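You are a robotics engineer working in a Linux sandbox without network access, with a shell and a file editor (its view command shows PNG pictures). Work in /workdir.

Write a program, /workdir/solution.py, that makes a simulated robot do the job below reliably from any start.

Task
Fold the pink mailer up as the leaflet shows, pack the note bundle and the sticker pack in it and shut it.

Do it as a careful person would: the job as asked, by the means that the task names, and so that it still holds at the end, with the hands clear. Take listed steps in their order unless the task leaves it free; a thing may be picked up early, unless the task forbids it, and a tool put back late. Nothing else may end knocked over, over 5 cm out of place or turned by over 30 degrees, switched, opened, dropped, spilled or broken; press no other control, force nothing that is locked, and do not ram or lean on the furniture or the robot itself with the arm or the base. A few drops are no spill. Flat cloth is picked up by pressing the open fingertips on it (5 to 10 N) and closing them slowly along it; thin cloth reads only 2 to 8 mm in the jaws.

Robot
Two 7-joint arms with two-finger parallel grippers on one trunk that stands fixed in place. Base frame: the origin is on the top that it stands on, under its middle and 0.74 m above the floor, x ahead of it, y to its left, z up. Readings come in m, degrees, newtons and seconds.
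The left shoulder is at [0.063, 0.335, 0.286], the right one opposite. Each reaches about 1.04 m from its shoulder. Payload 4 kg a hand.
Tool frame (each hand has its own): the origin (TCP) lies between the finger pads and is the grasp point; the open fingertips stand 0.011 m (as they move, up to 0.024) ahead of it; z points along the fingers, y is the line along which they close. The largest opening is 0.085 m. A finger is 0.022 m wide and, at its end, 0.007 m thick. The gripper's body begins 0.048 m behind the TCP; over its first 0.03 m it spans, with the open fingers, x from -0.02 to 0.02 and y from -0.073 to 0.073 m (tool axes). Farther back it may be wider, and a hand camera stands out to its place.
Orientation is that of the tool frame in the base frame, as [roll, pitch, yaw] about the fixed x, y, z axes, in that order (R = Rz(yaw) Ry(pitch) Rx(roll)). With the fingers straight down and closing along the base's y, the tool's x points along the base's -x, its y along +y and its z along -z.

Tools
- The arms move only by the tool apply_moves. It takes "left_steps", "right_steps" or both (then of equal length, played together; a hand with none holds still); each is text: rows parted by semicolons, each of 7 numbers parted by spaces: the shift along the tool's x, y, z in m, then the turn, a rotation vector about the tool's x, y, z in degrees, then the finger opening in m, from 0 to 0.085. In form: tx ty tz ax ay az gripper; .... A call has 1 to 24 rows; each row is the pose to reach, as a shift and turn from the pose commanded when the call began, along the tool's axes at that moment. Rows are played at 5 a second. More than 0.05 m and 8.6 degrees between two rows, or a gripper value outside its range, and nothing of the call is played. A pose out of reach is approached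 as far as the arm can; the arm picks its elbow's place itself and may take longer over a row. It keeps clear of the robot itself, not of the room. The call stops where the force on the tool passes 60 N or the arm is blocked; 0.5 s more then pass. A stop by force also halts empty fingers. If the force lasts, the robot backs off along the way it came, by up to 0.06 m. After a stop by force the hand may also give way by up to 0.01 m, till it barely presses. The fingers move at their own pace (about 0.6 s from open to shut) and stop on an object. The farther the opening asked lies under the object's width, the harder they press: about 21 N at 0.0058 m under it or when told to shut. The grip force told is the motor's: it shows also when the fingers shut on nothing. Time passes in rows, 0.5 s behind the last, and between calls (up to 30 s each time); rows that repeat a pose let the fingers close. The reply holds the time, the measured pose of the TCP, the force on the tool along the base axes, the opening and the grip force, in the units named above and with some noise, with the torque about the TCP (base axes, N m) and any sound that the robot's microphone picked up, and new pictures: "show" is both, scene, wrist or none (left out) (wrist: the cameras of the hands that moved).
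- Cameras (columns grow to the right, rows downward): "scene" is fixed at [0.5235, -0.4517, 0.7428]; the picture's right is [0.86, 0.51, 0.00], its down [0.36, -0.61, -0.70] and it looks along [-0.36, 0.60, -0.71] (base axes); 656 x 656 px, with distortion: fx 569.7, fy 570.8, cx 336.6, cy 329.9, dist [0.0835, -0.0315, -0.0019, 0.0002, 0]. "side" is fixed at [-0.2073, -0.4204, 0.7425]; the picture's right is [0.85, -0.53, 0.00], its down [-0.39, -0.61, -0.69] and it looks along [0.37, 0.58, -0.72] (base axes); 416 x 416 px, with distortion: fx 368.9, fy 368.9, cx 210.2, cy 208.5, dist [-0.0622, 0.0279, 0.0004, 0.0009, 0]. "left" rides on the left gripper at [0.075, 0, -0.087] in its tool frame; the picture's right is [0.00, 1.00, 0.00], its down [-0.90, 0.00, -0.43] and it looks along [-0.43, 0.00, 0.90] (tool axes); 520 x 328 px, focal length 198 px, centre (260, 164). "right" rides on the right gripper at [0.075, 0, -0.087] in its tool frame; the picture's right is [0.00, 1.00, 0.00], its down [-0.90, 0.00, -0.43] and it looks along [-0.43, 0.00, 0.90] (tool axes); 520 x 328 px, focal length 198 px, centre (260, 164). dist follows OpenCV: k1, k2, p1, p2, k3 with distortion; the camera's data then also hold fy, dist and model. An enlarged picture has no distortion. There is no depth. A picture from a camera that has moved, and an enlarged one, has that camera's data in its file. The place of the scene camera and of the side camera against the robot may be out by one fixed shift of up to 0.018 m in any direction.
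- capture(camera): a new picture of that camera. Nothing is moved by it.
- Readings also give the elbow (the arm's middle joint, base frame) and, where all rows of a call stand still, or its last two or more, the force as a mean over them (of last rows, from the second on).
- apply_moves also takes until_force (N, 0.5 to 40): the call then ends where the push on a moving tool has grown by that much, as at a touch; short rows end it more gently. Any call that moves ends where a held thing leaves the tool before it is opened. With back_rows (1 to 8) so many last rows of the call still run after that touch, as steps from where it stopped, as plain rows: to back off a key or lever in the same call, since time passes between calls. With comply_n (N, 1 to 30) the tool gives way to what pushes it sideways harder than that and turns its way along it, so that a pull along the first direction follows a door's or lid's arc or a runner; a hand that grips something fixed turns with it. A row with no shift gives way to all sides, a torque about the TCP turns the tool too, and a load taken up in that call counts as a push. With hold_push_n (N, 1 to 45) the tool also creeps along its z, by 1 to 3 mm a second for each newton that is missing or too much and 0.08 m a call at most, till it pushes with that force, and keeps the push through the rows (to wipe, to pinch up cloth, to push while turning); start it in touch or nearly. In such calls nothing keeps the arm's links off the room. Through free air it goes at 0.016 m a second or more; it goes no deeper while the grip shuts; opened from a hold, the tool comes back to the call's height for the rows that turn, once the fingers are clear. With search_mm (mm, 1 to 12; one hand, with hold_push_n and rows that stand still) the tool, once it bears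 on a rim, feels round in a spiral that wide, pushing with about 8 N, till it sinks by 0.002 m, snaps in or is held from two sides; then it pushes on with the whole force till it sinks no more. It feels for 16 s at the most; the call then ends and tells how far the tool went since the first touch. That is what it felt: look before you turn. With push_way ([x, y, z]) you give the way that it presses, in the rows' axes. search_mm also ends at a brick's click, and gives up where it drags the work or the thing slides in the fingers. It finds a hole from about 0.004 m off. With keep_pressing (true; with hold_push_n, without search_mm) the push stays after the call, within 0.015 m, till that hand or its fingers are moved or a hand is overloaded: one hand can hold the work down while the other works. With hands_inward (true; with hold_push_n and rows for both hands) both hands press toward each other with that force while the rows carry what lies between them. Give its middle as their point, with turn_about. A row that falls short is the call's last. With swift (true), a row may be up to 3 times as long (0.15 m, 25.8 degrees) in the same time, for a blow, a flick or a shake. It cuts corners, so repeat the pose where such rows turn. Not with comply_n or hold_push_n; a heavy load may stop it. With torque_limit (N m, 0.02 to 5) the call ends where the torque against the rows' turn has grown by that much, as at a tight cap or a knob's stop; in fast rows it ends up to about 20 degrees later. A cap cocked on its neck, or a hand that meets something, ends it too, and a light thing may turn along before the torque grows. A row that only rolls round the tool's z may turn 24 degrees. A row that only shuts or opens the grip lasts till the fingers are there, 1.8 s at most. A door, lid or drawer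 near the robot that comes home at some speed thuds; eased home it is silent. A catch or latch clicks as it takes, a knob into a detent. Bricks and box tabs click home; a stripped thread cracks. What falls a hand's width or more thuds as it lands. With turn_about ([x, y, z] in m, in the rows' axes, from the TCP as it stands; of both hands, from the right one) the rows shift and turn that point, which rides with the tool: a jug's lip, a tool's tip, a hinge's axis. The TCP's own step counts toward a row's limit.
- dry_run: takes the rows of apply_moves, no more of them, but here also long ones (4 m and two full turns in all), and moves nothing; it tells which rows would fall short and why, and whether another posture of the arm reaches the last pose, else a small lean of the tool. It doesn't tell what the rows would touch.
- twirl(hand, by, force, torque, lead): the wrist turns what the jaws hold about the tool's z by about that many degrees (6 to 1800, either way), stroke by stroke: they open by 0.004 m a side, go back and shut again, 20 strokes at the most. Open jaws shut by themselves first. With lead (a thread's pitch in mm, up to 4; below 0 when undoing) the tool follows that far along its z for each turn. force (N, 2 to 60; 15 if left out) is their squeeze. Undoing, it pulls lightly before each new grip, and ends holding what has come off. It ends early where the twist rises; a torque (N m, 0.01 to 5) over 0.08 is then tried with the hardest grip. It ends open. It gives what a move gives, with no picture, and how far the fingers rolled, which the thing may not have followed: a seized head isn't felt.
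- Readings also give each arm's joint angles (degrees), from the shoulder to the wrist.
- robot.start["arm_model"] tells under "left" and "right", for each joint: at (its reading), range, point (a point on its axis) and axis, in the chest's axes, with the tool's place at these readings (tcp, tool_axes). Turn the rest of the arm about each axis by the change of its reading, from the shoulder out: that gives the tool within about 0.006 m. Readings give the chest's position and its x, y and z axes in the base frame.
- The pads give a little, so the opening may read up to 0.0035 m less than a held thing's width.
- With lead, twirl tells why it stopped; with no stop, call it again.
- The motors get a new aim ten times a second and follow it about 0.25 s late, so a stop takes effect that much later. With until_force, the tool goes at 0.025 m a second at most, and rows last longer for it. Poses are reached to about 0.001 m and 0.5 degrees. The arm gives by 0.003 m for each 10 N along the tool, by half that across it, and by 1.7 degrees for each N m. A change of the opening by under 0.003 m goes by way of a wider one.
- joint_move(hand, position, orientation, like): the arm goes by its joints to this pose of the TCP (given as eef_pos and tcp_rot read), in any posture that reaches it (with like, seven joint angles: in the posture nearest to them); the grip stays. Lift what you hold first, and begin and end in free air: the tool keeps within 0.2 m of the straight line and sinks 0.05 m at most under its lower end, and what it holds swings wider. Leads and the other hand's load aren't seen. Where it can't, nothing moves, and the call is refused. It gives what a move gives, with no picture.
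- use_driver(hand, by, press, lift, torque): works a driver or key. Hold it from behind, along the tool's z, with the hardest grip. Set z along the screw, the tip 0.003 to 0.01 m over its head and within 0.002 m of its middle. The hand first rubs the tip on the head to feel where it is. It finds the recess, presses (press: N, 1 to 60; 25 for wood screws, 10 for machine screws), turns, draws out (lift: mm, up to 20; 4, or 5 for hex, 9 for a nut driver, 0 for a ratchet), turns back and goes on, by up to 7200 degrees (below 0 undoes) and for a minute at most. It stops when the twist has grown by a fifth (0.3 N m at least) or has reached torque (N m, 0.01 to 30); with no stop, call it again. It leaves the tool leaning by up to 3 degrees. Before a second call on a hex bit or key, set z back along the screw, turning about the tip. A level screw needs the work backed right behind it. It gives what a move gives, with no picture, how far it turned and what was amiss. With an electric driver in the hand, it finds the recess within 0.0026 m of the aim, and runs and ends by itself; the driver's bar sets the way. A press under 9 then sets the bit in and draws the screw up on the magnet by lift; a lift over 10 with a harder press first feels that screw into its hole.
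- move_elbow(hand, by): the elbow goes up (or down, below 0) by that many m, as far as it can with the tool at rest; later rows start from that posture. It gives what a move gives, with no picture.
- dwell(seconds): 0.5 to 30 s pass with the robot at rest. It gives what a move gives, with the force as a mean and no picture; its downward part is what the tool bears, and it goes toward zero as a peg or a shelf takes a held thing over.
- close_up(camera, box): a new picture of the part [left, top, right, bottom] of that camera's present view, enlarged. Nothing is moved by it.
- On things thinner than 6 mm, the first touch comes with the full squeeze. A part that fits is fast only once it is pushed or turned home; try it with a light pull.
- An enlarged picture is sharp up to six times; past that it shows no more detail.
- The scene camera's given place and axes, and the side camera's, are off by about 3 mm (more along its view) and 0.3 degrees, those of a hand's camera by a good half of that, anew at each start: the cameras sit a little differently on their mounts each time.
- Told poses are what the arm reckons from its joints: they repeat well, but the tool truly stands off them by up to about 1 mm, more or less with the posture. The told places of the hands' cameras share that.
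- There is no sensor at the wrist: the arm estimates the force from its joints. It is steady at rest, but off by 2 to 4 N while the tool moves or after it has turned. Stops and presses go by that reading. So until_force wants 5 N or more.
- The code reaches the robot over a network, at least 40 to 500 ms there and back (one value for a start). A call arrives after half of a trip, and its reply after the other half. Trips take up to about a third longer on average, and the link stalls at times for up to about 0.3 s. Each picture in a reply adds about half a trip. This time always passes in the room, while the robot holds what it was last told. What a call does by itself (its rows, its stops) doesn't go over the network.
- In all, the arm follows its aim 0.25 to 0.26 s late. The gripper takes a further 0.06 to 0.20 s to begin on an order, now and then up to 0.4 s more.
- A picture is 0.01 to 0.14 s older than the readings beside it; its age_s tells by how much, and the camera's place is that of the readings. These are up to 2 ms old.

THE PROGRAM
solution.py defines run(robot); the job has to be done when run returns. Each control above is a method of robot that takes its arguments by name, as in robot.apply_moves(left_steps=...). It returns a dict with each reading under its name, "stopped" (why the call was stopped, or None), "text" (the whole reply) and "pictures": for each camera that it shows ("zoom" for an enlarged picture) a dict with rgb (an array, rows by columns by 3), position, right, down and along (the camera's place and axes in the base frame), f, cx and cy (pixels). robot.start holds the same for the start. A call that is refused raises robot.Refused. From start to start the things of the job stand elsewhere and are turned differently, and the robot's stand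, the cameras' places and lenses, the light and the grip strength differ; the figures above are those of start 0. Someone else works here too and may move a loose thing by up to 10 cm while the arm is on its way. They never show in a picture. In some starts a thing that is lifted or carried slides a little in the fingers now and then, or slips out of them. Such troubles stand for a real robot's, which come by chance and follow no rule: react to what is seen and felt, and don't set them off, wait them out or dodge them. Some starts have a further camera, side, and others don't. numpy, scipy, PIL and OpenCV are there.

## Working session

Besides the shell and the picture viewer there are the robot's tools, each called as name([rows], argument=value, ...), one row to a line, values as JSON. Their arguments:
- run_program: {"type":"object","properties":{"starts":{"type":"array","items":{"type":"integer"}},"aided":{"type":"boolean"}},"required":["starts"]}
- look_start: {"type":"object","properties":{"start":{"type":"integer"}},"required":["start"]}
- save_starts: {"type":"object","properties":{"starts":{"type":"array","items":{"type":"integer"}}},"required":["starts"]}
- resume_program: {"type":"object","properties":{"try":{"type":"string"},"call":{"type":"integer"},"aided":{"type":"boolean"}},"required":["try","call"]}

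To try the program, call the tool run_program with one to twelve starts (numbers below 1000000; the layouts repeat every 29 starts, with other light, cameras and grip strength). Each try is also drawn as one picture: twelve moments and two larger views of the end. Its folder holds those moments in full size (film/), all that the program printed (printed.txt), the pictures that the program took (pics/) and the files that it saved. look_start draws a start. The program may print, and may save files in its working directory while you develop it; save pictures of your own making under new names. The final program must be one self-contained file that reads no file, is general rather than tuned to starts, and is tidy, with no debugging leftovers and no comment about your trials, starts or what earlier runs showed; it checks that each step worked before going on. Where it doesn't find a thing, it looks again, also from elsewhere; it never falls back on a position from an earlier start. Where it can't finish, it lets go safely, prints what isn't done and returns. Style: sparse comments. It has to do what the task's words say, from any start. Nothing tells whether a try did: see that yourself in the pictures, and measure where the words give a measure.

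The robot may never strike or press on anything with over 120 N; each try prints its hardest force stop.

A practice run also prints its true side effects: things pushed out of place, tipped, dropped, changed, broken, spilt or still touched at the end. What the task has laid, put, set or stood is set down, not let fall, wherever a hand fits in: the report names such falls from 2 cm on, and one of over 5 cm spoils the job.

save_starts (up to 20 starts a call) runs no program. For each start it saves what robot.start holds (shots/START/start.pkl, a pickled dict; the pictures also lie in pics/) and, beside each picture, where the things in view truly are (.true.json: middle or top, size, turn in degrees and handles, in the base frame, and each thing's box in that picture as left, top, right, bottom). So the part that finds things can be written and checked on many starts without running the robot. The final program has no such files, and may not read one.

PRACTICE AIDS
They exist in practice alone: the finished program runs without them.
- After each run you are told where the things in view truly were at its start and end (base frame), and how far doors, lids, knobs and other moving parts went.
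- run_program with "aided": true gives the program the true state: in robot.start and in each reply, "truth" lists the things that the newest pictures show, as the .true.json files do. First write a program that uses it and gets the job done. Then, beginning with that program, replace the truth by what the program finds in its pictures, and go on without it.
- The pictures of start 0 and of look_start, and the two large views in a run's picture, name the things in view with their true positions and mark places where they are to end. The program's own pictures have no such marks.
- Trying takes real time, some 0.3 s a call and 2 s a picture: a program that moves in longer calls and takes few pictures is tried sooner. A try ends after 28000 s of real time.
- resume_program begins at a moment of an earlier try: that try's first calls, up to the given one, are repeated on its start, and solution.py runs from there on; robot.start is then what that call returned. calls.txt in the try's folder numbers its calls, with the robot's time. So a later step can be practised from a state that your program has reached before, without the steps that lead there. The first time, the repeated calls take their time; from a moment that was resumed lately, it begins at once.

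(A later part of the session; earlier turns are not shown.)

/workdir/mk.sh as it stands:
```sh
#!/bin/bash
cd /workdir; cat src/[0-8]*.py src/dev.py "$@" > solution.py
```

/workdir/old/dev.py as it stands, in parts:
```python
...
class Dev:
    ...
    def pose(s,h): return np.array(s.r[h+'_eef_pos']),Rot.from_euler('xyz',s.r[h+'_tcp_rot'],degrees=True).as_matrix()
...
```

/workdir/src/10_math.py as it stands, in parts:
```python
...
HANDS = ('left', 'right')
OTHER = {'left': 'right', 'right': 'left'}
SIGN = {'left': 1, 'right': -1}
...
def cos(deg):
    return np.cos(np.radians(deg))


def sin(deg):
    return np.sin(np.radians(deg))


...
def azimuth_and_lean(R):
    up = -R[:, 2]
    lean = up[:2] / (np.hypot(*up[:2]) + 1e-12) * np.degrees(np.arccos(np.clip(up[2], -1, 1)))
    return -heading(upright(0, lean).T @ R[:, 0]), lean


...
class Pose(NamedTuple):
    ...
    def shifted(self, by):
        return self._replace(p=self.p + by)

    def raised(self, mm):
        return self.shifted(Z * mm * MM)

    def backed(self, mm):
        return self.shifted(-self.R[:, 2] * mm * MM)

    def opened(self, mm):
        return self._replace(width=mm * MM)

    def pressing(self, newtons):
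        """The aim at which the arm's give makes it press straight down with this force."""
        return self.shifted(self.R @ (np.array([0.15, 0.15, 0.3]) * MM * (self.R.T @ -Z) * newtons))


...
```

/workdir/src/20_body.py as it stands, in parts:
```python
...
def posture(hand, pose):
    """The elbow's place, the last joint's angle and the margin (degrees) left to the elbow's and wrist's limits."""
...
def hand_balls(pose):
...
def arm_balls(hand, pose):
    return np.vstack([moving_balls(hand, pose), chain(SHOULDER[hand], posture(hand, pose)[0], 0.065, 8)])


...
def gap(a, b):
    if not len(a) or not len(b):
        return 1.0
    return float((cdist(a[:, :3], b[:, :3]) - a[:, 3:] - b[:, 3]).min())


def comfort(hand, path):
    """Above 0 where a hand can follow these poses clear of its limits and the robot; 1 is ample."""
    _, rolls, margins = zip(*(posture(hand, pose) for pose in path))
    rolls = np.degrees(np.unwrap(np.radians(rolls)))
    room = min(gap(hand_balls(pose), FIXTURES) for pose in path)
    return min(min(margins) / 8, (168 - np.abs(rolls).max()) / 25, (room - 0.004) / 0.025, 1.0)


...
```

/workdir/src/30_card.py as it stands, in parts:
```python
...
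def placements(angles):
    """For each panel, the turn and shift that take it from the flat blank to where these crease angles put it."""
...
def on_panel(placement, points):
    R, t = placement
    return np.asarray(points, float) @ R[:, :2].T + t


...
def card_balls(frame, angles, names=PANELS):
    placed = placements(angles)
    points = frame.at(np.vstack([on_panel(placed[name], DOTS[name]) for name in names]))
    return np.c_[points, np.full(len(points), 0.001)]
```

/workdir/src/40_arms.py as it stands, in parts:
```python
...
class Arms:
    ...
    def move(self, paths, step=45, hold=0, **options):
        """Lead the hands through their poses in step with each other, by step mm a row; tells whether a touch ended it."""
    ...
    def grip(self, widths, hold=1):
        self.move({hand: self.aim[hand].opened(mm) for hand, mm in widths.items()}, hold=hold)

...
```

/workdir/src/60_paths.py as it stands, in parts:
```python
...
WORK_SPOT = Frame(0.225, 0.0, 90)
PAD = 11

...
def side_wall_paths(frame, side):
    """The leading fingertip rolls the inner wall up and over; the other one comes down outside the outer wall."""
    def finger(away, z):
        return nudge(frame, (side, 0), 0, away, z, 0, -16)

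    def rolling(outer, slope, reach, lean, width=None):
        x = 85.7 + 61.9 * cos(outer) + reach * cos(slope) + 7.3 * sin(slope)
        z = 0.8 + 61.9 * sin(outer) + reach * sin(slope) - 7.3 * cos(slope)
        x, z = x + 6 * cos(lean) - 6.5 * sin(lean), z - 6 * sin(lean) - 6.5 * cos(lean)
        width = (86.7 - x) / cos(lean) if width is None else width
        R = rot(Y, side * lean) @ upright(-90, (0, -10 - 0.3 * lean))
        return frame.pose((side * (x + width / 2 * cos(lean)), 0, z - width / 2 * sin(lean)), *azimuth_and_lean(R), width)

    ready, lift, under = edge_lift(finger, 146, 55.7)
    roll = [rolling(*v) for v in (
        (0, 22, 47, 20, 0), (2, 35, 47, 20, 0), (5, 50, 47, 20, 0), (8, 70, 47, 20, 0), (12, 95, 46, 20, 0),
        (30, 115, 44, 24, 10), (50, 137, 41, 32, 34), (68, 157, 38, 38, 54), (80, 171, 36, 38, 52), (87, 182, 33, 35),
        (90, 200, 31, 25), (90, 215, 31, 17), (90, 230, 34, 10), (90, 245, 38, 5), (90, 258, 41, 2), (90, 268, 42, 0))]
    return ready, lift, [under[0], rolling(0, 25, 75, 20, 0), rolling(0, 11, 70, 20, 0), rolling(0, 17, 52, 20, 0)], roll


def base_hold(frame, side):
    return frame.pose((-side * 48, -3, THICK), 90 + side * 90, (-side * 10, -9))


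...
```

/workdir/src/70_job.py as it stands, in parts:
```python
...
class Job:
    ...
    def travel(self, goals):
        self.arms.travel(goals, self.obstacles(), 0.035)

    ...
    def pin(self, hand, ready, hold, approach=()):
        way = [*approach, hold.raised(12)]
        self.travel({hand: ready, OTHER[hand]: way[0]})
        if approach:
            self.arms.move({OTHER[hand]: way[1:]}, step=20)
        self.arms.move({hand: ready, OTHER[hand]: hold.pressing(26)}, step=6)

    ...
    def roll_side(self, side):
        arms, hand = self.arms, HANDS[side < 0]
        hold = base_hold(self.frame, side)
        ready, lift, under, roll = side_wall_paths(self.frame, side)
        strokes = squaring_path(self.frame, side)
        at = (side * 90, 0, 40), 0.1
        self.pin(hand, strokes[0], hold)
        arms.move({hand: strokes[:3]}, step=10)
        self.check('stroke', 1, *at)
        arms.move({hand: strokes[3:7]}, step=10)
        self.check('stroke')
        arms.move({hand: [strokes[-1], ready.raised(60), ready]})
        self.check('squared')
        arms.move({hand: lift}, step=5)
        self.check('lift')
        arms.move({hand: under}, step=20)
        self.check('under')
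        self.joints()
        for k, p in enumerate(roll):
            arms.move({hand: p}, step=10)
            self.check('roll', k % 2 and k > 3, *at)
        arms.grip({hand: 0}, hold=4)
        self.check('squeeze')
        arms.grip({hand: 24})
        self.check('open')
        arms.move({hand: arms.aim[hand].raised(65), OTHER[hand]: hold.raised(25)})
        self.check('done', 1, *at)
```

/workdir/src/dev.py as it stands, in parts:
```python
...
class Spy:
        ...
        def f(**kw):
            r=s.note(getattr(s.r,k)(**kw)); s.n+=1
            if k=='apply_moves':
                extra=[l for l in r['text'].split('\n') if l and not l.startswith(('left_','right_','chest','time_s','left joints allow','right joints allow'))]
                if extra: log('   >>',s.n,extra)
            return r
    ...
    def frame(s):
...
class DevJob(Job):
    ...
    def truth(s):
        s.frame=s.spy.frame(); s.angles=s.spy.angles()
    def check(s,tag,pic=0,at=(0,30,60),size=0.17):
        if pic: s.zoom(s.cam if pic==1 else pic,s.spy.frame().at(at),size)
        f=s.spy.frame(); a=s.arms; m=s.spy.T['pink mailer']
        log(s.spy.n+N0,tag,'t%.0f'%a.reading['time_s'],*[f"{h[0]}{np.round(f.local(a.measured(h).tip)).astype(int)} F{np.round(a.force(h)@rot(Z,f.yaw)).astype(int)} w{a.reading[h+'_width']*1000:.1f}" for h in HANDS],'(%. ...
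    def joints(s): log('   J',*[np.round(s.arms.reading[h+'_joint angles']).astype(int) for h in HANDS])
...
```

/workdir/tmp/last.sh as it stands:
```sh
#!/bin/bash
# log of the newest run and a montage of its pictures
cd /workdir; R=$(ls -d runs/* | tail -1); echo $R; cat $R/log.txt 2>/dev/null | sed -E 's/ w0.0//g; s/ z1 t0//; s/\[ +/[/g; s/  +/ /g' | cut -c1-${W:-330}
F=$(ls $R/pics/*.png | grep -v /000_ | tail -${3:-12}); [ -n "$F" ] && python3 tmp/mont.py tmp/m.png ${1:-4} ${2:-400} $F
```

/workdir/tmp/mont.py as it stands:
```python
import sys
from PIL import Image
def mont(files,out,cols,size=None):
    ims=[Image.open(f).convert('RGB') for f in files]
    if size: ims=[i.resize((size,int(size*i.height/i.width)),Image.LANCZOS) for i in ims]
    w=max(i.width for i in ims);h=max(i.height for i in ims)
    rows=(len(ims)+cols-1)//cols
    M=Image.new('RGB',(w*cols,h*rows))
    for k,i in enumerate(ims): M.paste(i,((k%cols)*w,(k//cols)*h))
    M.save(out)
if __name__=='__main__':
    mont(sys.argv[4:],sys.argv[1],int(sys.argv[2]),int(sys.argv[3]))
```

resume_program(try="026_start24", call=83, aided=true)

```text
start 24: the program ran to its end; ended at 220 s after 19 calls; force stops 0; side effects: wj mailer is still touched; picture: runs/029_start24/film.png
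truly, at the start (base frame, m): pink mailer middle [0.201, -0.034, 0.001], turned 87.0 degrees; note bundle middle [0.236, -0.314, 0.009], turned 73.0 degrees; pink mailer inside top [0.197, -0.034, 0.002], turned 87.0 degrees; sticker pack middle [0.2, 0.343, 0.009], turned -81.0 degrees; pink mailer right front ear middle [0.289, 0.07, 0.001], turned to -0.0 degrees (shut 90.0, open 0.0); pink mailer front wall middle [0.285, -0.038, 0.001], turned to 0.0 degrees (shut 90.0, open 0.0); pink mailer right inner wall middle [0.21, 0.141, 0.001], turned to 0.0 degrees (shut 90.0, open 0.0); pink mailer right wall top middle [0.208, 0.111, 0.001], turned to 0.0 degrees (shut 90.0, open 0.0); pink mailer right outer wall middle [0.207, 0.08, 0.001], turned to -0.0 degrees (shut 90.0, open 0.0); pink mailer left front ear middle [0.279, -0.146, 0.001], turned to -0.0 degrees (shut 90.0, open 0.0); pink mailer left inner wall middle [0.193, -0.21, 0.001], turned to 0.0 degrees (shut 90.0, open 0.0); pink mailer left wall top middle [0.194, -0.179, 0.001], turned to 0.0 degrees (shut 90.0, open 0.0); pink mailer left outer wall middle [0.196, -0.149, 0.001], turned to -0.0 degrees (shut 90.0, open 0.0); pink mailer right back ear middle [0.124, 0.078, 0.001], turned to 0.0 degrees (shut 90.0, open 0.0); pink mailer back wall middle [0.117, -0.03, 0.001], turned to -0.0 degrees (shut 90.0, open 0.0)
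truly, at the end (base frame, m): pink mailer middle [0.227, 0.001, 0.001], turned 90.0 degrees; note bundle middle [0.236, -0.314, 0.009], turned 73.0 degrees; pink mailer inside top [0.223, 0.001, 0.002], turned 90.0 degrees; sticker pack middle [0.236, 0.359, 0.009], turned -26.0 degrees; pink mailer left front ear middle [0.263, -0.091, 0.03], turned to 69.9 degrees (shut 90.0, open 0.0); pink mailer left back ear middle [0.19, -0.084, 0.032], turned to 88.4 degrees (shut 90.0, open 0.0); pink mailer left outer wall middle [0.227, -0.114, 0.001], turned to 0.3 degrees (shut 90.0, open 0.0); pink mailer front wall middle [0.286, 0.001, 0.029], turned to 83.5 degrees (shut 90.0, open 0.0); pink mailer back wall middle [0.165, 0.0, 0.029], turned to 78.3 degrees (shut 90.0, open 0.0); pink mailer left wall top middle [0.227, -0.145, 0.001], turned to -0.0 degrees (shut 90.0, open 0.0); pink mailer left inner wall middle [0.227, -0.175, 0.001], turned to -0.0 degrees (shut 90.0, open 0.0); pink mailer right wall top middle [0.226, 0.122, 0.048], turned to 39.9 degrees (shut 90.0, open 0.0); pink mailer right lid wing middle [0.127, 0.099, 0.104], turned to 0.2 degrees (shut 90.0, open 0.0); pink mailer right inner wall middle [0.226, 0.096, 0.059], turned to 71.1 degrees (shut 90.0, open 0.0); pink mailer right front ear middle [0.261, 0.085, 0.031], turned to 88.1 degrees (shut 90.0, open 0.0); pink mailer lid middle [0.129, 0.0, 0.103], turned to -21.9 degrees (shut 90.0, open 0.0)
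truly, parts that move: pink mailer right front ear turns from 90 (shut) to 0 (open) degrees: -0 at the start, -0 to 89.7 on the way, 88.1 at the end; pink mailer front wall turns from 90 (shut) to 0 (open) degrees: 0 at the start, 0 to 83.5 on the way, 83.5 at the end; pink mailer right inner wall turns from 90 (shut) to 0 (open) degrees: 0 at the start, 0 to 122.3 on the way, 71.1 at the end; pink mailer right wall top turns from 90 (shut) to 0 (open) degrees: 0 at the start, 0 to 76.9 on the way, 39.9 at the end; pink mailer right outer wall turns from 90 (shut) to 0 (open) degrees: -0 at the start, -0 to 90.1 on the way, 50.9 at the end; pink mailer left front ear turns from 90 (shut) to 0 (open) degrees: -0 at the start, -0 to 69.9 on the way, 69.9 at the end; pink mailer left inner wall turns from 90 (shut) to 0 (open) degrees: 0 at the start, 0 to 0 on the way, -0 at the end; pink mailer left wall top turns from 90 (shut) to 0 (open) degrees: 0 at the start, 0 to 0 on the way, -0 at the end
```

```bash
cd /workdir && W=200 tmp/last.sh 3 500 12 | sed -E 's/ r\[-4[^(]*//; s/be-=88 fe-=70//'
```

```text
runs/029_start24
86 loose t204 l[81 2 16] F[-2 -1 -1] w12.0(226 0 90.4) back=82 front=82  be+=90 fe+=90 i+=121 o+=90 r+=52
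89 lean t206 l[82 33 26] F[-1 1 0] w12.0(226 0 90.4) back=82 front=82  be+=90 fe+=90 i+=122 o+=90 r+=51
 J [48 53 23 107 -39 74 1] [48 34 3 132 -50 20 -87]
90 down18 t208 l[81 33 18] F[-2 1 11] w12.0(226 0 90.4) back=82 front=82  be+=90 fe+=90 i+=117 o+=90 r+=56
91 down12 t208 l[81 32 17] F[1 3 24] w12.0(226 0 90.4) back=82 front=82  be+=90 fe+=90 i+=110 o+=90 r+=64
92 down8 t209 l[81 32 15] F[1 2 32] w12.0(226 0 90.4) back=83 front=83  be+=90 fe+=90 i+=105 o+=90 r+=69
93 down5 t210 l[80 32 14] F[2 3 38] w12.4(226 0 90.4) back=83 front=83  be+=90 fe+=90 i+=98 o+=90 r+=76
94 down2 t211 l[80 31 14] F[3 3 44] w12.4(226 0 90.4) back=83 front=83  be+=90 fe+=90 i+=97 o+=90 r+=76
95 w9 t212 l[80 31 14] F[1 2 45] w12.4(226 0 90.4) back=83 front=84  be+=90 fe+=90 i+=97 o+=90 r+=77
96 w6 t214 l[81 31 14] F[-2 2 50] w12.0(226 1 90.4) back=83 front=84  be+=90 fe+=89 i+=97 o+=89 r+=77
98 shut t215 l[84 31 14] F[1 5 46] w6.8(227 1 90.3) back=83 front=84  be+=90 fe+=90 i+=105 o+=90 r+=76
99 open t217 l[85 33 26] F[-2 1 -1] w24.4(227 1 90.3) back=83 front=84  be+=89 fe+=89 i+=104 o+=89 r+=65
100 up t218 l[85 34 96] F[0 1 -1] w24.4(227 1 90.3) back=78 front=84  be+=87 fe+=88 i+=71 o+=51 r+=40
102 away t219 l[184 34 146] F[-2 1 -1] w24.4(227 1 90.1) back=78 front=84  lid=-22 fe+=88 i+=71 r+=40
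```

View /workdir/tmp/m.png

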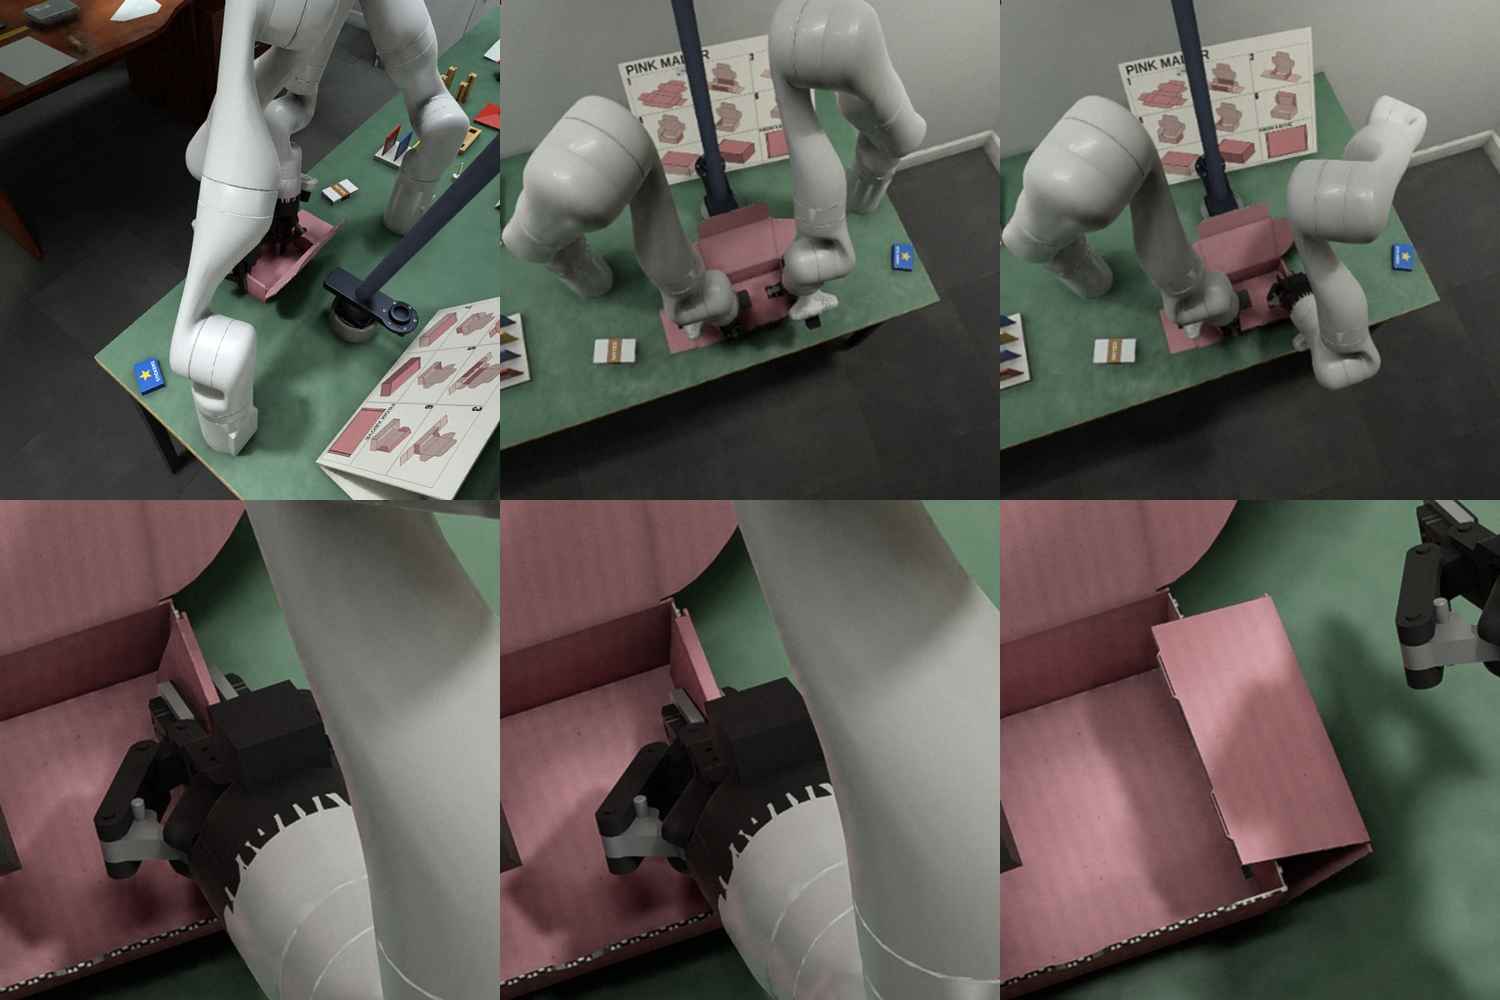

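```bash
cd /workdir && sed -i "s/'%s=%.0f'%(short/('%s=%.1f' if FINE else '%s=%.0f')%(short/; s/^N0=0/N0=0; FINE=0/" src/dev.py && cat > exp/a2.py <<'EOF'
N0=83; FINE=1
def main(j):
    j.cam='side'; j.spy.capture(camera='scene'); j.spy.capture(camera='side'); j.truth()
    a=j.arms; hand='left'; at=(90,0,40),0.1; f=j.frame
    a.aim['right']=base_hold(f,1).pressing(26)
    def P(y,z,lean,w): return f.pose((86.7-w/2,y,z),-90,(0,-lean),w)
    a.move({hand:P(0,20,10,12)},hold=1); j.check('loose')
    a.move({hand:[P(32,29,46,12),P(32,14,46,10),P(32,14,46,7)]},step=8,hold=2); j.check('lean')
    for z in (10,7,4,1):
        a.move({hand:P(32,z,46,7)}); j.check('down%d'%z)
    a.move({hand:P(32,z,46,7)},hold=20); j.check('held')
    a.grip({hand:20},hold=2); j.check('open')
    a.move({hand:P(32,29,46,6).opened(20)}); j.check('off')
    a.move({hand:a.aim[hand].raised(70)}); j.check('up')
    a.move({hand:a.aim[hand].shifted(np.array([0,0.1,0.05]))}); j.check('away',1,*at)
EOF
./mk.sh exp/a2.py
```

```text
(no output)
```

resume_program(try="026_start24", call=83, aided=true)

```text
start 24: the program ran to its end; ended at 221 s after 15 calls; force stops 0; side effects: wj mailer is still touched; picture: runs/030_start24/film.png
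truly, at the start (base frame, m): pink mailer middle [0.201, -0.034, 0.001], turned 87.0 degrees; note bundle middle [0.236, -0.314, 0.009], turned 73.0 degrees; pink mailer inside top [0.197, -0.034, 0.002], turned 87.0 degrees; sticker pack middle [0.2, 0.343, 0.009], turned -81.0 degrees; pink mailer right front ear middle [0.289, 0.07, 0.001], turned to -0.0 degrees (shut 90.0, open 0.0); pink mailer front wall middle [0.285, -0.038, 0.001], turned to 0.0 degrees (shut 90.0, open 0.0); pink mailer right inner wall middle [0.21, 0.141, 0.001], turned to 0.0 degrees (shut 90.0, open 0.0); pink mailer right wall top middle [0.208, 0.111, 0.001], turned to 0.0 degrees (shut 90.0, open 0.0); pink mailer right outer wall middle [0.207, 0.08, 0.001], turned to -0.0 degrees (shut 90.0, open 0.0); pink mailer left front ear middle [0.279, -0.146, 0.001], turned to -0.0 degrees (shut 90.0, open 0.0); pink mailer left inner wall middle [0.193, -0.21, 0.001], turned to 0.0 degrees (shut 90.0, open 0.0); pink mailer left wall top middle [0.194, -0.179, 0.001], turned to 0.0 degrees (shut 90.0, open 0.0); pink mailer left outer wall middle [0.196, -0.149, 0.001], turned to -0.0 degrees (shut 90.0, open 0.0); pink mailer right back ear middle [0.124, 0.078, 0.001], turned to 0.0 degrees (shut 90.0, open 0.0); pink mailer back wall middle [0.117, -0.03, 0.001], turned to -0.0 degrees (shut 90.0, open 0.0)
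truly, at the end (base frame, m): pink mailer middle [0.227, 0.001, 0.001], turned 90.0 degrees; note bundle middle [0.236, -0.314, 0.009], turned 73.0 degrees; pink mailer inside top [0.223, 0.001, 0.002], turned 90.0 degrees; sticker pack middle [0.236, 0.359, 0.009], turned -26.0 degrees; pink mailer left front ear middle [0.263, -0.091, 0.031], turned to 70.0 degrees (shut 90.0, open 0.0); pink mailer left back ear middle [0.19, -0.084, 0.032], turned to 88.4 degrees (shut 90.0, open 0.0); pink mailer left outer wall middle [0.227, -0.114, 0.001], turned to 0.3 degrees (shut 90.0, open 0.0); pink mailer front wall middle [0.286, 0.001, 0.029], turned to 83.1 degrees (shut 90.0, open 0.0); pink mailer back wall middle [0.165, 0.0, 0.029], turned to 78.3 degrees (shut 90.0, open 0.0); pink mailer left wall top middle [0.227, -0.145, 0.001], turned to -0.0 degrees (shut 90.0, open 0.0); pink mailer left inner wall middle [0.228, -0.175, 0.001], turned to -0.0 degrees (shut 90.0, open 0.0); pink mailer right wall top middle [0.226, 0.122, 0.048], turned to 38.5 degrees (shut 90.0, open 0.0); pink mailer right lid wing middle [0.127, 0.099, 0.104], turned to 0.2 degrees (shut 90.0, open 0.0); pink mailer right inner wall middle [0.226, 0.096, 0.059], turned to 71.3 degrees (shut 90.0, open 0.0); pink mailer right front ear middle [0.261, 0.085, 0.031], turned to 87.8 degrees (shut 90.0, open 0.0); pink mailer lid middle [0.129, 0.0, 0.103], turned to -21.9 degrees (shut 90.0, open 0.0)
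truly, parts that move: pink mailer right front ear turns from 90 (shut) to 0 (open) degrees: -0 at the start, -0 to 90.2 on the way, 87.8 at the end; pink mailer front wall turns from 90 (shut) to 0 (open) degrees: 0 at the start, 0 to 83.1 on the way, 83.1 at the end; pink mailer right inner wall turns from 90 (shut) to 0 (open) degrees: 0 at the start, 0 to 120.7 on the way, 71.3 at the end; pink mailer right wall top turns from 90 (shut) to 0 (open) degrees: 0 at the start, 0 to 73.5 on the way, 38.5 at the end; pink mailer right outer wall turns from 90 (shut) to 0 (open) degrees: -0 at the start, -0 to 90.1 on the way, 50.9 at the end; pink mailer left front ear turns from 90 (shut) to 0 (open) degrees: -0 at the start, -0 to 70 on the way, 70 at the end; pink mailer left inner wall turns from 90 (shut) to 0 (open) degrees: 0 at the start, 0 to 0 on the way, -0 at the end; pink mailer left wall top turns from 90 (shut) to 0 (open) degrees: 0 at the start, 0 to 0 on the way, -0 at the end
```

```bash
cd /workdir && W=250 tmp/last.sh 1 700 1 | sed -E 's/ r\[-4[^(]*//; s/be-=88.. fe-=[0-9.]*//'
```

```text
runs/030_start24
86 loose t204 l[81 2 16] F[-2 -1 -1] w12.0(226 0 90.4) back=82.1 front=82.1  be+=89.6 fe+=89.6 i+=120.7 o+=90.0 r+=52.3
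87 lean t207 l[83 33 18] F[-1 3 19] w7.6(226 0 90.4) back=82.3 front=82.3  be+=89.8 fe+=89.8 i+=118.1 o+=90.1 r+=60.4
88 down10 t208 l[83 33 17] F[-1 2 28] w7.2(226 0 90.4) back=82.5 front=82.5  be+=89.5 fe+=89.5 i+=114.9 o+=89.9 r+=63.7
89 down7 t209 l[83 33 15] F[0 4 33] w7.6(226 0 90.4) back=82.9 front=82.9  be+=89.5 fe+=89.5 i+=105.3 o+=89.6 r+=73.3
90 down4 t210 l[83 33 15] F[2 2 41] w7.6(226 0 90.4) back=83.0 front=83.0  be+=89.6 fe+=89.6 i+=105.2 o+=89.6 r+=73.4
91 down1 t210 l[83 32 15] F[3 2 49] w7.6(226 0 90.4) back=83.0 front=83.0  be+=89.6 fe+=89.6 i+=105.1 o+=89.6 r+=73.5
92 held t216 l[83 32 15] F[3 2 48] w7.6(226 0 90.4) back=83.1 front=83.1  be+=89.5 fe+=89.5 i+=105.1 o+=89.6 r+=73.5
93 open t217 l[81 31 14] F[1 3 47] w20.4(226 0 90.4) back=83.1 front=83.1  be+=90.2 fe+=90.2 i+=105.5 o+=89.9 r+=73.1
94 off t218 l[85 34 25] F[-1 1 -1] w20.4(226 0 90.3) back=83.0 front=83.1  be+=89.4 fe+=89.4 i+=108.7 o+=89.5 r+=62.8
95 up t219 l[84 34 96] F[-1 0 -2] w20.4(227 1 90.3) back=78.5 front=83.1  be+=86.7 fe+=87.8 i+=71.3 o+=50.9 r+=38.5
98 away t220 l[185 34 145] F[0 1 -3] w20.4(227 1 90.1) back=78.3 front=83.1  lid=-21.9 fe+=87.8 i+=71.3 r+=38.5
```

```bash
cd /workdir && python3 - <<'EOF'
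from PIL import Image
import glob
f=sorted(glob.glob('/workdir/runs/030_start24/pics/*.png'))[-1]; im=Image.open(f); print(f,im.size)
w,h=im.size
a=im.crop((int(w*.22),int(h*.15),int(w*.67),int(h*.85))); a=a.resize((int(a.width*900/a.height),900),Image.BICUBIC)
g=sorted(glob.glob('/workdir/runs/026_start24/pics/*.png'))[-7]; b=Image.open(g); w,h=b.size; b=b.crop((int(w*.25),int(h*.25),int(w*.7),int(h*.85))); b=b.resize((int(b.width*900/b.height),900),Image.BICUBIC)
o=Image.new('RGB',(a.width+b.width,900)); o.paste(a,(0,0)); o.paste(b,(a.width,0)); o.save('/workdir/tmp/m.png')
EOF
```

```text
/workdir/runs/030_start24/pics/128_zoom.png (416, 416)
```

View /workdir/tmp/m.png

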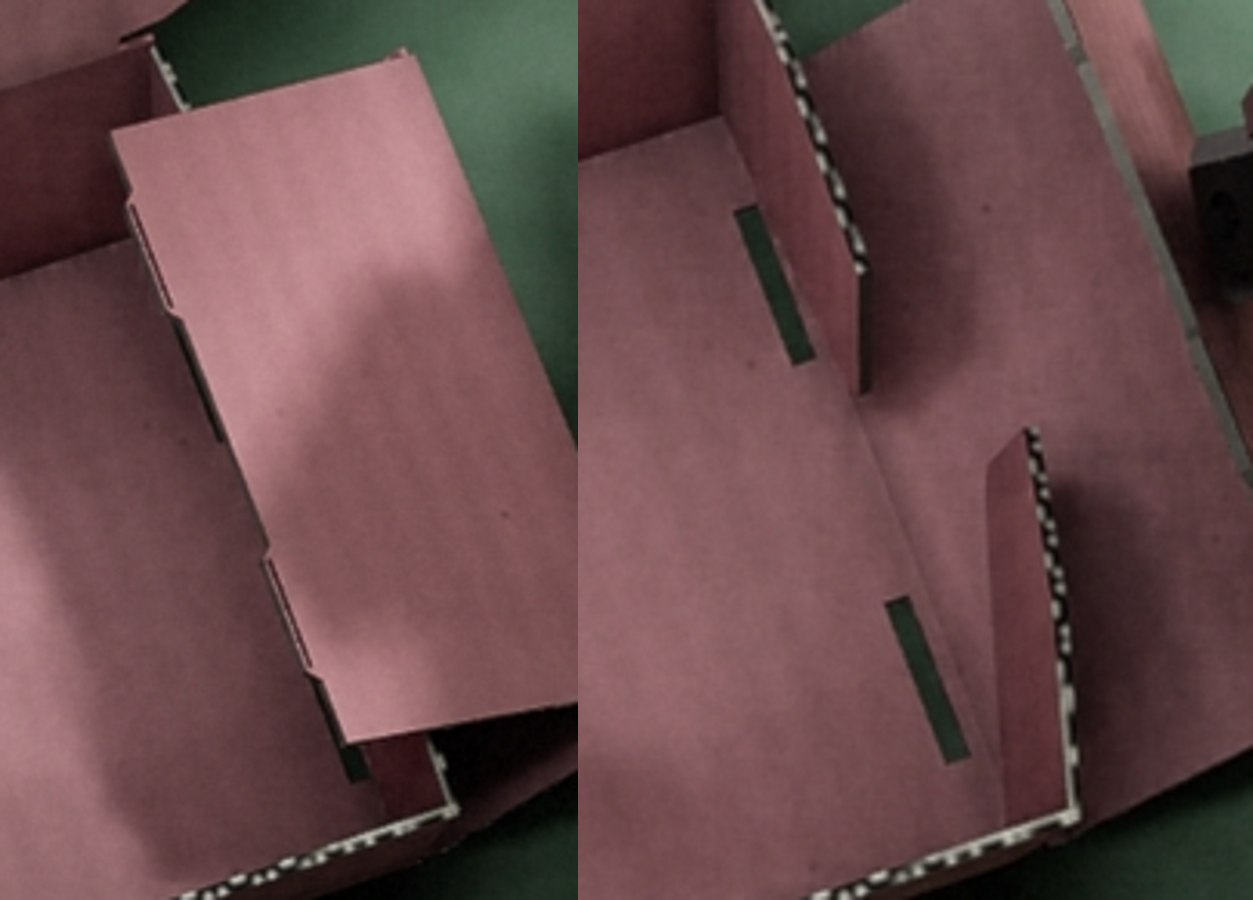

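```bash
cd /workdir && cat > exp/a2.py <<'EOF'
N0=83; FINE=1
def main(j):
    j.cam='side'; j.spy.capture(camera='scene'); j.spy.capture(camera='side'); j.truth()
    a=j.arms; hand='left'; at=(90,0,40),0.1; f=j.frame
    a.aim['right']=base_hold(f,1).pressing(26)
    def P(y,z,lean,w): return f.pose((86.7-w/2,y,z),-90,(0,-lean),w)
    a.move({hand:P(0,20,10,12)},hold=1)
    a.move({hand:[P(32,29,46,12),P(32,14,46,10),P(32,3,46,10)]},step=8,hold=2); j.check('press')
    for k in range(2):
        a.move({hand:P(32,3,46,6.4).opened(0)},hold=2); j.check('shut')
        a.grip({hand:12},hold=2); j.check('open')
    a.grip({hand:12},hold=20); j.check('held')
    for z in (8,12,16,29):
        a.move({hand:P(32,z,46,6.4).opened(12)}); j.check('off')
    a.grip({hand:24},hold=2); j.check('open')
    a.move({hand:a.aim[hand].raised(70)}); j.check('up')
    a.move({hand:a.aim[hand].shifted(np.array([0,0.1,0.05]))}); j.check('away',1,*at)
EOF
./mk.sh exp/a2.py
```

```text
(no output)
```

resume_program(try="026_start24", call=83, aided=true)

```text
start 24: the program ran to its end; ended at 227 s after 18 calls; force stops 0; side effects: wj mailer is still touched; picture: runs/031_start24/film.png
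truly, at the start (base frame, m): pink mailer middle [0.201, -0.034, 0.001], turned 87.0 degrees; note bundle middle [0.236, -0.314, 0.009], turned 73.0 degrees; pink mailer inside top [0.197, -0.034, 0.002], turned 87.0 degrees; sticker pack middle [0.2, 0.343, 0.009], turned -81.0 degrees; pink mailer right front ear middle [0.289, 0.07, 0.001], turned to -0.0 degrees (shut 90.0, open 0.0); pink mailer front wall middle [0.285, -0.038, 0.001], turned to 0.0 degrees (shut 90.0, open 0.0); pink mailer right inner wall middle [0.21, 0.141, 0.001], turned to 0.0 degrees (shut 90.0, open 0.0); pink mailer right wall top middle [0.208, 0.111, 0.001], turned to 0.0 degrees (shut 90.0, open 0.0); pink mailer right outer wall middle [0.207, 0.08, 0.001], turned to -0.0 degrees (shut 90.0, open 0.0); pink mailer left front ear middle [0.279, -0.146, 0.001], turned to -0.0 degrees (shut 90.0, open 0.0); pink mailer left inner wall middle [0.193, -0.21, 0.001], turned to 0.0 degrees (shut 90.0, open 0.0); pink mailer left wall top middle [0.194, -0.179, 0.001], turned to 0.0 degrees (shut 90.0, open 0.0); pink mailer left outer wall middle [0.196, -0.149, 0.001], turned to -0.0 degrees (shut 90.0, open 0.0); pink mailer right back ear middle [0.124, 0.078, 0.001], turned to 0.0 degrees (shut 90.0, open 0.0); pink mailer back wall middle [0.117, -0.03, 0.001], turned to -0.0 degrees (shut 90.0, open 0.0)
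truly, at the end (base frame, m): pink mailer middle [0.227, 0.001, 0.001], turned 90.0 degrees; note bundle middle [0.236, -0.314, 0.009], turned 73.0 degrees; pink mailer inside top [0.223, 0.001, 0.002], turned 90.0 degrees; sticker pack middle [0.236, 0.359, 0.009], turned -26.0 degrees; pink mailer left front ear middle [0.263, -0.091, 0.03], turned to 70.0 degrees (shut 90.0, open 0.0); pink mailer left back ear middle [0.193, -0.084, 0.03], turned to 88.4 degrees (shut 90.0, open 0.0); pink mailer left outer wall middle [0.227, -0.114, 0.001], turned to 0.3 degrees (shut 90.0, open 0.0); pink mailer front wall middle [0.285, 0.001, 0.029], turned to 84.3 degrees (shut 90.0, open 0.0); pink mailer back wall middle [0.168, 0.0, 0.029], turned to 84.3 degrees (shut 90.0, open 0.0); pink mailer left wall top middle [0.228, -0.145, 0.001], turned to -0.0 degrees (shut 90.0, open 0.0); pink mailer right lid wing middle [0.138, 0.099, 0.108], turned to 0.2 degrees (shut 90.0, open 0.0); pink mailer left inner wall middle [0.228, -0.175, 0.001], turned to -0.0 degrees (shut 90.0, open 0.0); pink mailer right inner wall middle [0.226, 0.082, 0.03], turned to 89.0 degrees (shut 90.0, open 0.0); pink mailer left lid wing middle [0.139, -0.099, 0.108], turned to 0.1 degrees (shut 90.0, open 0.0); pink mailer lid middle [0.14, 0.0, 0.106], turned to -21.9 degrees (shut 90.0, open 0.0); pink mailer right outer wall middle [0.226, 0.087, 0.03], turned to 89.5 degrees (shut 90.0, open 0.0)
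truly, parts that move: pink mailer right front ear turns from 90 (shut) to 0 (open) degrees: -0 at the start, -0 to 90.9 on the way, 89.4 at the end; pink mailer front wall turns from 90 (shut) to 0 (open) degrees: 0 at the start, 0 to 84.4 on the way, 84.3 at the end; pink mailer right inner wall turns from 90 (shut) to 0 (open) degrees: 0 at the start, 0 to 120.7 on the way, 89 at the end; pink mailer right wall top turns from 90 (shut) to 0 (open) degrees: 0 at the start, 0 to 91.1 on the way, 90.3 at the end; pink mailer right outer wall turns from 90 (shut) to 0 (open) degrees: -0 at the start, -0 to 90.4 on the way, 89.5 at the end; pink mailer left front ear turns from 90 (shut) to 0 (open) degrees: -0 at the start, -0 to 70 on the way, 70 at the end; pink mailer left inner wall turns from 90 (shut) to 0 (open) degrees: 0 at the start, 0 to 0 on the way, -0 at the end; pink mailer left wall top turns from 90 (shut) to 0 (open) degrees: 0 at the start, 0 to 0 on the way, -0 at the end
```

```bash
cd /workdir && W=250 tmp/last.sh 1 700 1 | sed -E 's/ r\[-4[^(]*//; s/be-=88.. fe-=[0-9.]*//'
```

```text
runs/031_start24
87 press t207 l[81 32 15] F[2 3 43] w10.8(226 0 90.4) back=82.7 front=82.7  be+=89.6 fe+=89.6 i+=105.9 o+=90.0 r+=69.1
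88 shut t208 l[84 32 14] F[-1 3 41] w7.2(226 0 90.4) back=83.2 front=83.2  be+=89.5 fe+=89.5 i+=105.4 o+=89.7 r+=74.8
89 open t210 l[82 31 13] F[-1 2 39] w12.0(226 0 90.4) back=83.8 front=83.8  be+=89.5 fe+=89.5 i+=91.6 o+=89.7 r+=87.6
 >> 7 ['heard: click, click']
90 shut t212 l[84 32 13] F[-1 -3 42] w6.8(226 0 90.4) back=84.1 front=84.1  be+=89.4 fe+=89.4 i+=91.2 o+=89.5 r+=89.3
91 open t213 l[82 33 14] F[2 3 38] w12.4(227 0 90.4) back=84.2 front=84.2  be+=90.8 fe+=90.9 i+=89.6 o+=90.2 r+=89.6
92 held t218 l[81 32 14] F[1 3 39] w12.4(227 1 90.4) back=84.3 front=84.3  be+=90.9 fe+=90.9 i+=89.1 o+=90.4 r+=90.5
93 off t219 l[82 33 14] F[-1 2 28] w12.4(227 1 90.4) back=84.3 front=84.3  be+=89.7 fe+=89.7 i+=89.0 o+=89.9 r+=91.0
94 off t220 l[82 33 15] F[-4 2 19] w12.4(227 1 90.4) back=84.3 front=84.3  be+=89.5 fe+=89.5 i+=89.0 o+=89.7 r+=91.1
95 off t221 l[83 34 16] F[-5 0 9] w12.4(227 1 90.4) back=84.3 front=84.4  be+=89.4 fe+=89.4 i+=89.0 o+=89.4 r+=91.1
96 off t222 l[85 34 26] F[-1 1 -1] w12.4(227 1 90.4) back=84.3 front=84.4  be+=89.4 fe+=89.4 i+=89.0 o+=89.5 r+=90.3
97 open t224 l[84 34 26] F[-1 2 -2] w24.4(227 1 90.4) back=84.3 front=84.4  be+=89.4 fe+=89.4 i+=89.0 o+=89.5 r+=90.3
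98 up t225 l[84 33 97] F[0 0 -2] w24.4(227 1 90.4) back=84.3 front=84.4  be+=89.4 fe+=89.4 i+=89.0 o+=89.5 r+=90.3
101 away t226 l[185 33 146] F[-2 1 -2] w24.4(227 1 90.4) back=84.3 front=84.3  lid=-21.9 i+=89.0 o+=89.5
```

```bash
cd /workdir
python3 - <<'EOF'
p='src/60_paths.py'; s=open(p).read()
s=s.replace("z - 6 * sin(lean) - 6.5 * cos(lean)\n","max(z - 6 * sin(lean) - 6.5 * cos(lean), 7)\n")
s=s.replace("(90, 258, 41, 2), (90, 268, 42, 0))]","(90, 258, 41, 2))]")
s=s.replace("def base_hold(",'''def latch_paths(frame, side):
    """Astride the double wall and leaning far forward, the hand bears on its top with the palm."""
    def astride(y, z, lean, width):
        return frame.pose((side * (86.7 - width / 2), y, z), -90, (0, -lean), width)

    press = [astride(0, 20, 10, 12), astride(32, 29, 46, 12), astride(32, 14, 46, 10), astride(32, 3, 46, 10)]
    return press, astride(32, 3, 46, 6.4), [astride(32, z, 46, 6.4).opened(14) for z in (29, 80)]


def base_hold(''')
open(p,'w').write(s)
p='src/70_job.py'; s=open(p).read()
a=s.index("        at = (side * 90, 0, 40), 0.1")
s=s[:a]+'''        self.pin(hand, strokes[0], hold)
        arms.move({hand: strokes[:7]}, step=10)
        arms.move({hand: [strokes[-1], ready.raised(60), ready]})
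        self.check('squared')
        arms.move({hand: lift}, step=5)
        self.check('lift')
        arms.move({hand: under}, step=20)
        self.check('under')
        arms.move({hand: roll}, step=10)
        self.check('roll')
        press, seated, leave = latch_paths(self.frame, side)
        arms.move({hand: press}, step=8, hold=1)
        for _ in range(4):
            arms.move({hand: [seated.opened(0)] * 4 + [seated.opened(12)] * 3})
            self.check('latch')
            if 'click' in arms.reading['text']:
                break
        arms.move({hand: leave}, step=15)
        arms.move({OTHER[hand]: hold.raised(25)})
'''
open(p,'w').write(s)
EOF
cat > tmp/t4.py <<'EOF'
exec(open('/workdir/tmp/fake.py').read())
np.set_printoptions(precision=0,suppress=True,linewidth=200)
f=WORK_SPOT
def wing_fork(frame,side,lid,w,tilt,flip,s=76,d=34,width=3):
    R,t=placements({'back':84.3,'lid':lid,('wing',side):w})['wing',side]
    out,up=side*R[:,0],R[:,1]
    z=-(cos(tilt)*up+sin(tilt)*out); x=flip*(cos(tilt)*out-sin(tilt)*up)
    return frame.pose(on_panel((R,t),(side*(77.5+d),112.9+s)),*azimuth_and_lean(np.c_[x,np.cross(z,x),z]),width)
for lid0,lid1 in ((-22,-22),(-22,5),(5,5)):
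  for hand,side in (('left',1),('right',1)):
    for tilt in (0,15,30):
      for flip in (1,-1):
        W=np.arange(0,151,25); L=np.interp(W,[0,75],[lid0,lid1])
        path=[wing_fork(f,side,l,w,tilt,flip) for w,l in zip(W,L)]
        P=[posture(hand,q) for q in path]
        hold=base_hold(f,1 if hand=='left' else -1)
        print(lid0,lid1,hand,tilt,flip,'c%.1f'%comfort(hand,path),np.array([p[1] for p in P]),'m%.0f'%min(p[2] for p in P),'card',np.array([gap(hand_balls(q),card_balls(f,{'back':84.3,'lid':l,'flap':16},['lid','flap']))*1000 for q,l in zip(path,L)][3:]),'h%.0f'%min(gap(arm_balls(hand,q),arm_balls(OTHER[hand],hold))*1000 for q in path))
EOF
python3 tmp/t4.py
```

```text
-22 -22 left 0 1 c-4.7 [ 128.  156. -176. -148. -122.  -97.  -73.] m4 card [  8.  -7. -14.  -8.] h88
-22 -22 left 0 -1 c0.4 [-52. -24.   4.  32.  58.  83. 107.] m4 card [  8.  -7. -14.  -8.] h103
-22 -22 left 15 1 c-5.6 [  99.  150. -155. -116.  -90.  -70.  -52.] m-9 card [ 25.  14. -14. -11.] h51
-22 -22 left 15 -1 c-1.2 [-81. -30.  25.  64.  90. 110. 128.] m-9 card [ 25.  14. -14. -11.] h90
-22 -22 left 30 1 c-6.1 [ 65. 119. -80. -69. -60. -51. -40.] m-19 card [ 28.  27.   4. -13.] h18
-22 -22 left 30 -1 c-2.4 [-115.  -61.  100.  111.  120.  129.  140.] m-19 card [ 28.  27.   4. -13.] h35
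-22 -22 right 0 1 c-0.7 [ -33.  -56.  -80. -106. -132. -158.  174.] m30 card [  8.  -7. -14.  -8.] h34
-22 -22 right 0 -1 c0.4 [147. 124. 100.  74.  48.  22.  -6.] m30 card [  8.  -7. -14.  -8.] h42
-22 -22 right 15 1 c-0.8 [ -24.  -42.  -61.  -83. -108. -142.  173.] m17 card [ 25.  14. -14. -11.] h-2
-22 -22 right 15 -1 c0.5 [156. 138. 119.  97.  72.  38.  -7.] m17 card [ 25.  14. -14. -11.] h1
-22 -22 right 30 1 c-1.5 [ -18.  -34.  -49.  -64.  -79. -101.  155.] m-3 card [ 28.  27.   4. -13.] h-77
-22 -22 right 30 -1 c-0.4 [162. 146. 131. 116. 101.  79. -25.] m-3 card [ 28.  27.   4. -13.] h-77
-22 5 left 0 1 c-7.3 [ 128.  178. -127.  -77.  -54.  -31.   -8.] m4 card [  8.  -7. -14.  -8.] h17
-22 5 left 0 -1 c-0.1 [-52.  -2.  53. 103. 126. 149. 172.] m4 card [  8.  -7. -14.  -8.] h58
-22 5 left 15 1 c-7.5 [  99. -166.  -83.  -49.  -34.  -20.   -5.] m-9 card [ 25.  14. -14. -11.] h-17
-22 5 left 15 -1 c-1.2 [-81.  14.  97. 131. 146. 160. 175.] m-9 card [ 25.  14. -14. -11.] h-5
-22 5 left 30 1 c-2.4 [ 65. -46. -42. -32. -24. -15.  -4.] m-19 card [ 28.  27.   4. -13.] h-88
-22 5 left 30 -1 c-2.4 [-115.  134.  138.  148.  156.  165.  176.] m-19 card [ 28.  27.   4. -13.] h-88
-22 5 right 0 1 c1.0 [ -33.  -42.  -50.  -58.  -82. -108. -134.] m35 card [  8.  -7. -14.  -8.] h-52
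-22 5 right 0 -1 c0.8 [147. 138. 130. 122.  98.  72.  46.] m35 card [  8.  -7. -14.  -8.] h-36
-22 5 right 15 1 c1.0 [ -24.  -30.  -36.  -43.  -61.  -81. -106.] m24 card [ 25.  14. -14. -11.] h-80
-22 5 right 15 -1 c0.5 [156. 150. 144. 137. 119.  99.  74.] m24 card [ 25.  14. -14. -11.] h-80
-22 5 right 30 1 c-0.2 [-18. -25. -30. -35. -46. -55. -64.] m16 card [ 28.  27.   4. -13.] h-118
-22 5 right 30 -1 c-0.0 [162. 155. 150. 145. 134. 125. 116.] m16 card [ 28.  27.   4. -13.] h-118
5 5 left 0 1 c0.5 [-157. -129. -102.  -77.  -54.  -31.   -8.] m9 card [  8.  -7. -14.  -8.] h17
5 5 left 0 -1 c-0.1 [ 23.  51.  78. 103. 126. 149. 172.] m9 card [  8.  -7. -14.  -8.] h58
5 5 left 15 1 c-0.3 [-127.  -89.  -66.  -49.  -34.  -20.   -5.] m-2 card [ 25.  14. -14. -11.] h-17
5 5 left 15 -1 c-0.3 [ 53.  91. 114. 131. 146. 160. 175.] m-2 card [ 25.  14. -14. -11.] h-5
5 5 left 30 1 c-1.7 [-53. -43. -38. -32. -24. -15.  -4.] m-14 card [ 28.  27.   4. -13.] h-88
5 5 left 30 -1 c-1.7 [127. 137. 142. 148. 156. 165. 176.] m-14 card [ 28.  27.   4. -13.] h-88
5 5 right 0 1 c1.0 [  12.  -11.  -34.  -58.  -82. -108. -134.] m35 card [  8.  -7. -14.  -8.] h-52
5 5 right 0 -1 c-5.8 [-168.  169.  146.  122.   98.   72.   46.] m35 card [  8.  -7. -14.  -8.] h-37
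5 5 right 15 1 c1.0 [   9.   -8.  -26.  -43.  -61.  -81. -106.] m24 card [ 25.  14. -14. -11.] h-84
5 5 right 15 -1 c-4.7 [-171.  172.  154.  137.  119.   99.   74.] m24 card [ 25.  14. -14. -11.] h-84
5 5 right 30 1 c1.0 [  8.  -7. -22. -35. -46. -55. -64.] m16 card [ 28.  27.   4. -13.] h-89
5 5 right 30 -1 c-3.0 [-172.  173.  158.  145.  134.  125.  116.] m16 card [ 28.  27.   4. -13.] h-89
```

```bash
cd /workdir
cat >> src/60_paths.py <<'EOF'
def wing_grip(frame, side, gape, wing, width, lean=None):
    """Fingers astride a wing from above; gape is the lid's angle from shut."""
    R, t = placements({'back': WALL_REST, 'lid': 180 - WALL_REST - gape, ('wing', side): wing})['wing', side]
    tip = on_panel((R, t), (side * (77.5 + 30), 112.9 + 70))
    return frame.pose(tip, 90 - side * (90 + wing), (0, gape - 90 if lean is None else lean), width)


EOF
sed -i 's/^PAD = 11/PAD = 11\nWALL_REST = 84.5/' src/60_paths.py
cat > exp/a2.py <<'EOF'
N0=83
def main(j):
    j.cam='side'; j.spy.capture(camera='scene'); j.spy.capture(camera='side'); j.truth()
    a=j.arms; hand='left'; f=j.frame
    a.aim['right']=base_hold(f,1).pressing(26)
    press, seated, leave = latch_paths(f, 1)
    a.move({hand: press}, step=8, hold=1)
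    for _ in range(4):
        a.move({hand: [seated.opened(0)] * 4 + [seated.opened(12)] * 3}); j.check('latch')
        if 'click' in a.reading['text']: break
    a.move({hand: leave}, step=15); a.move({'right':base_hold(f,1).raised(25)}); j.check('side'); j.truth()
    j.roll_side(-1); j.check('side',1); j.truth(); f=j.frame
    def both(*v): return {h:[wing_grip(f,SIGN[h],*q) for q in v] for h in HANDS}
    j.travel({h:wing_grip(f,SIGN[h],117,0,60,0).raised(45) for h in HANDS}); j.check('over')
    a.move(both((117,0,60,0),(117,0,24,0))); j.check('astride',1)
    a.move(both((117,0,14,0),(108,0,10,0),(99,0,6,0),(90,0,0,0)),step=5,hold=2); j.check('upright',1)
    a.move(both(*[(90,w,0) for w in range(8,97,8)])); j.check('turned',1); j.joints()
    a.move(both(*[(g,92,0) for g in range(90,44,-5)]),hold=20); j.check('lowered',1); j.joints()
    a.grip({h:14 for h in HANDS}); j.check('open')
    a.move({h:a.aim[h].backed(40) for h in HANDS},step=10); j.check('out')
    a.move({h:a.aim[h].shifted(np.array([0,0.08*SIGN[h],0.03])) for h in HANDS},hold=5); j.check('away',1)
EOF
./mk.sh exp/a2.py
```

```text
(no output)
```

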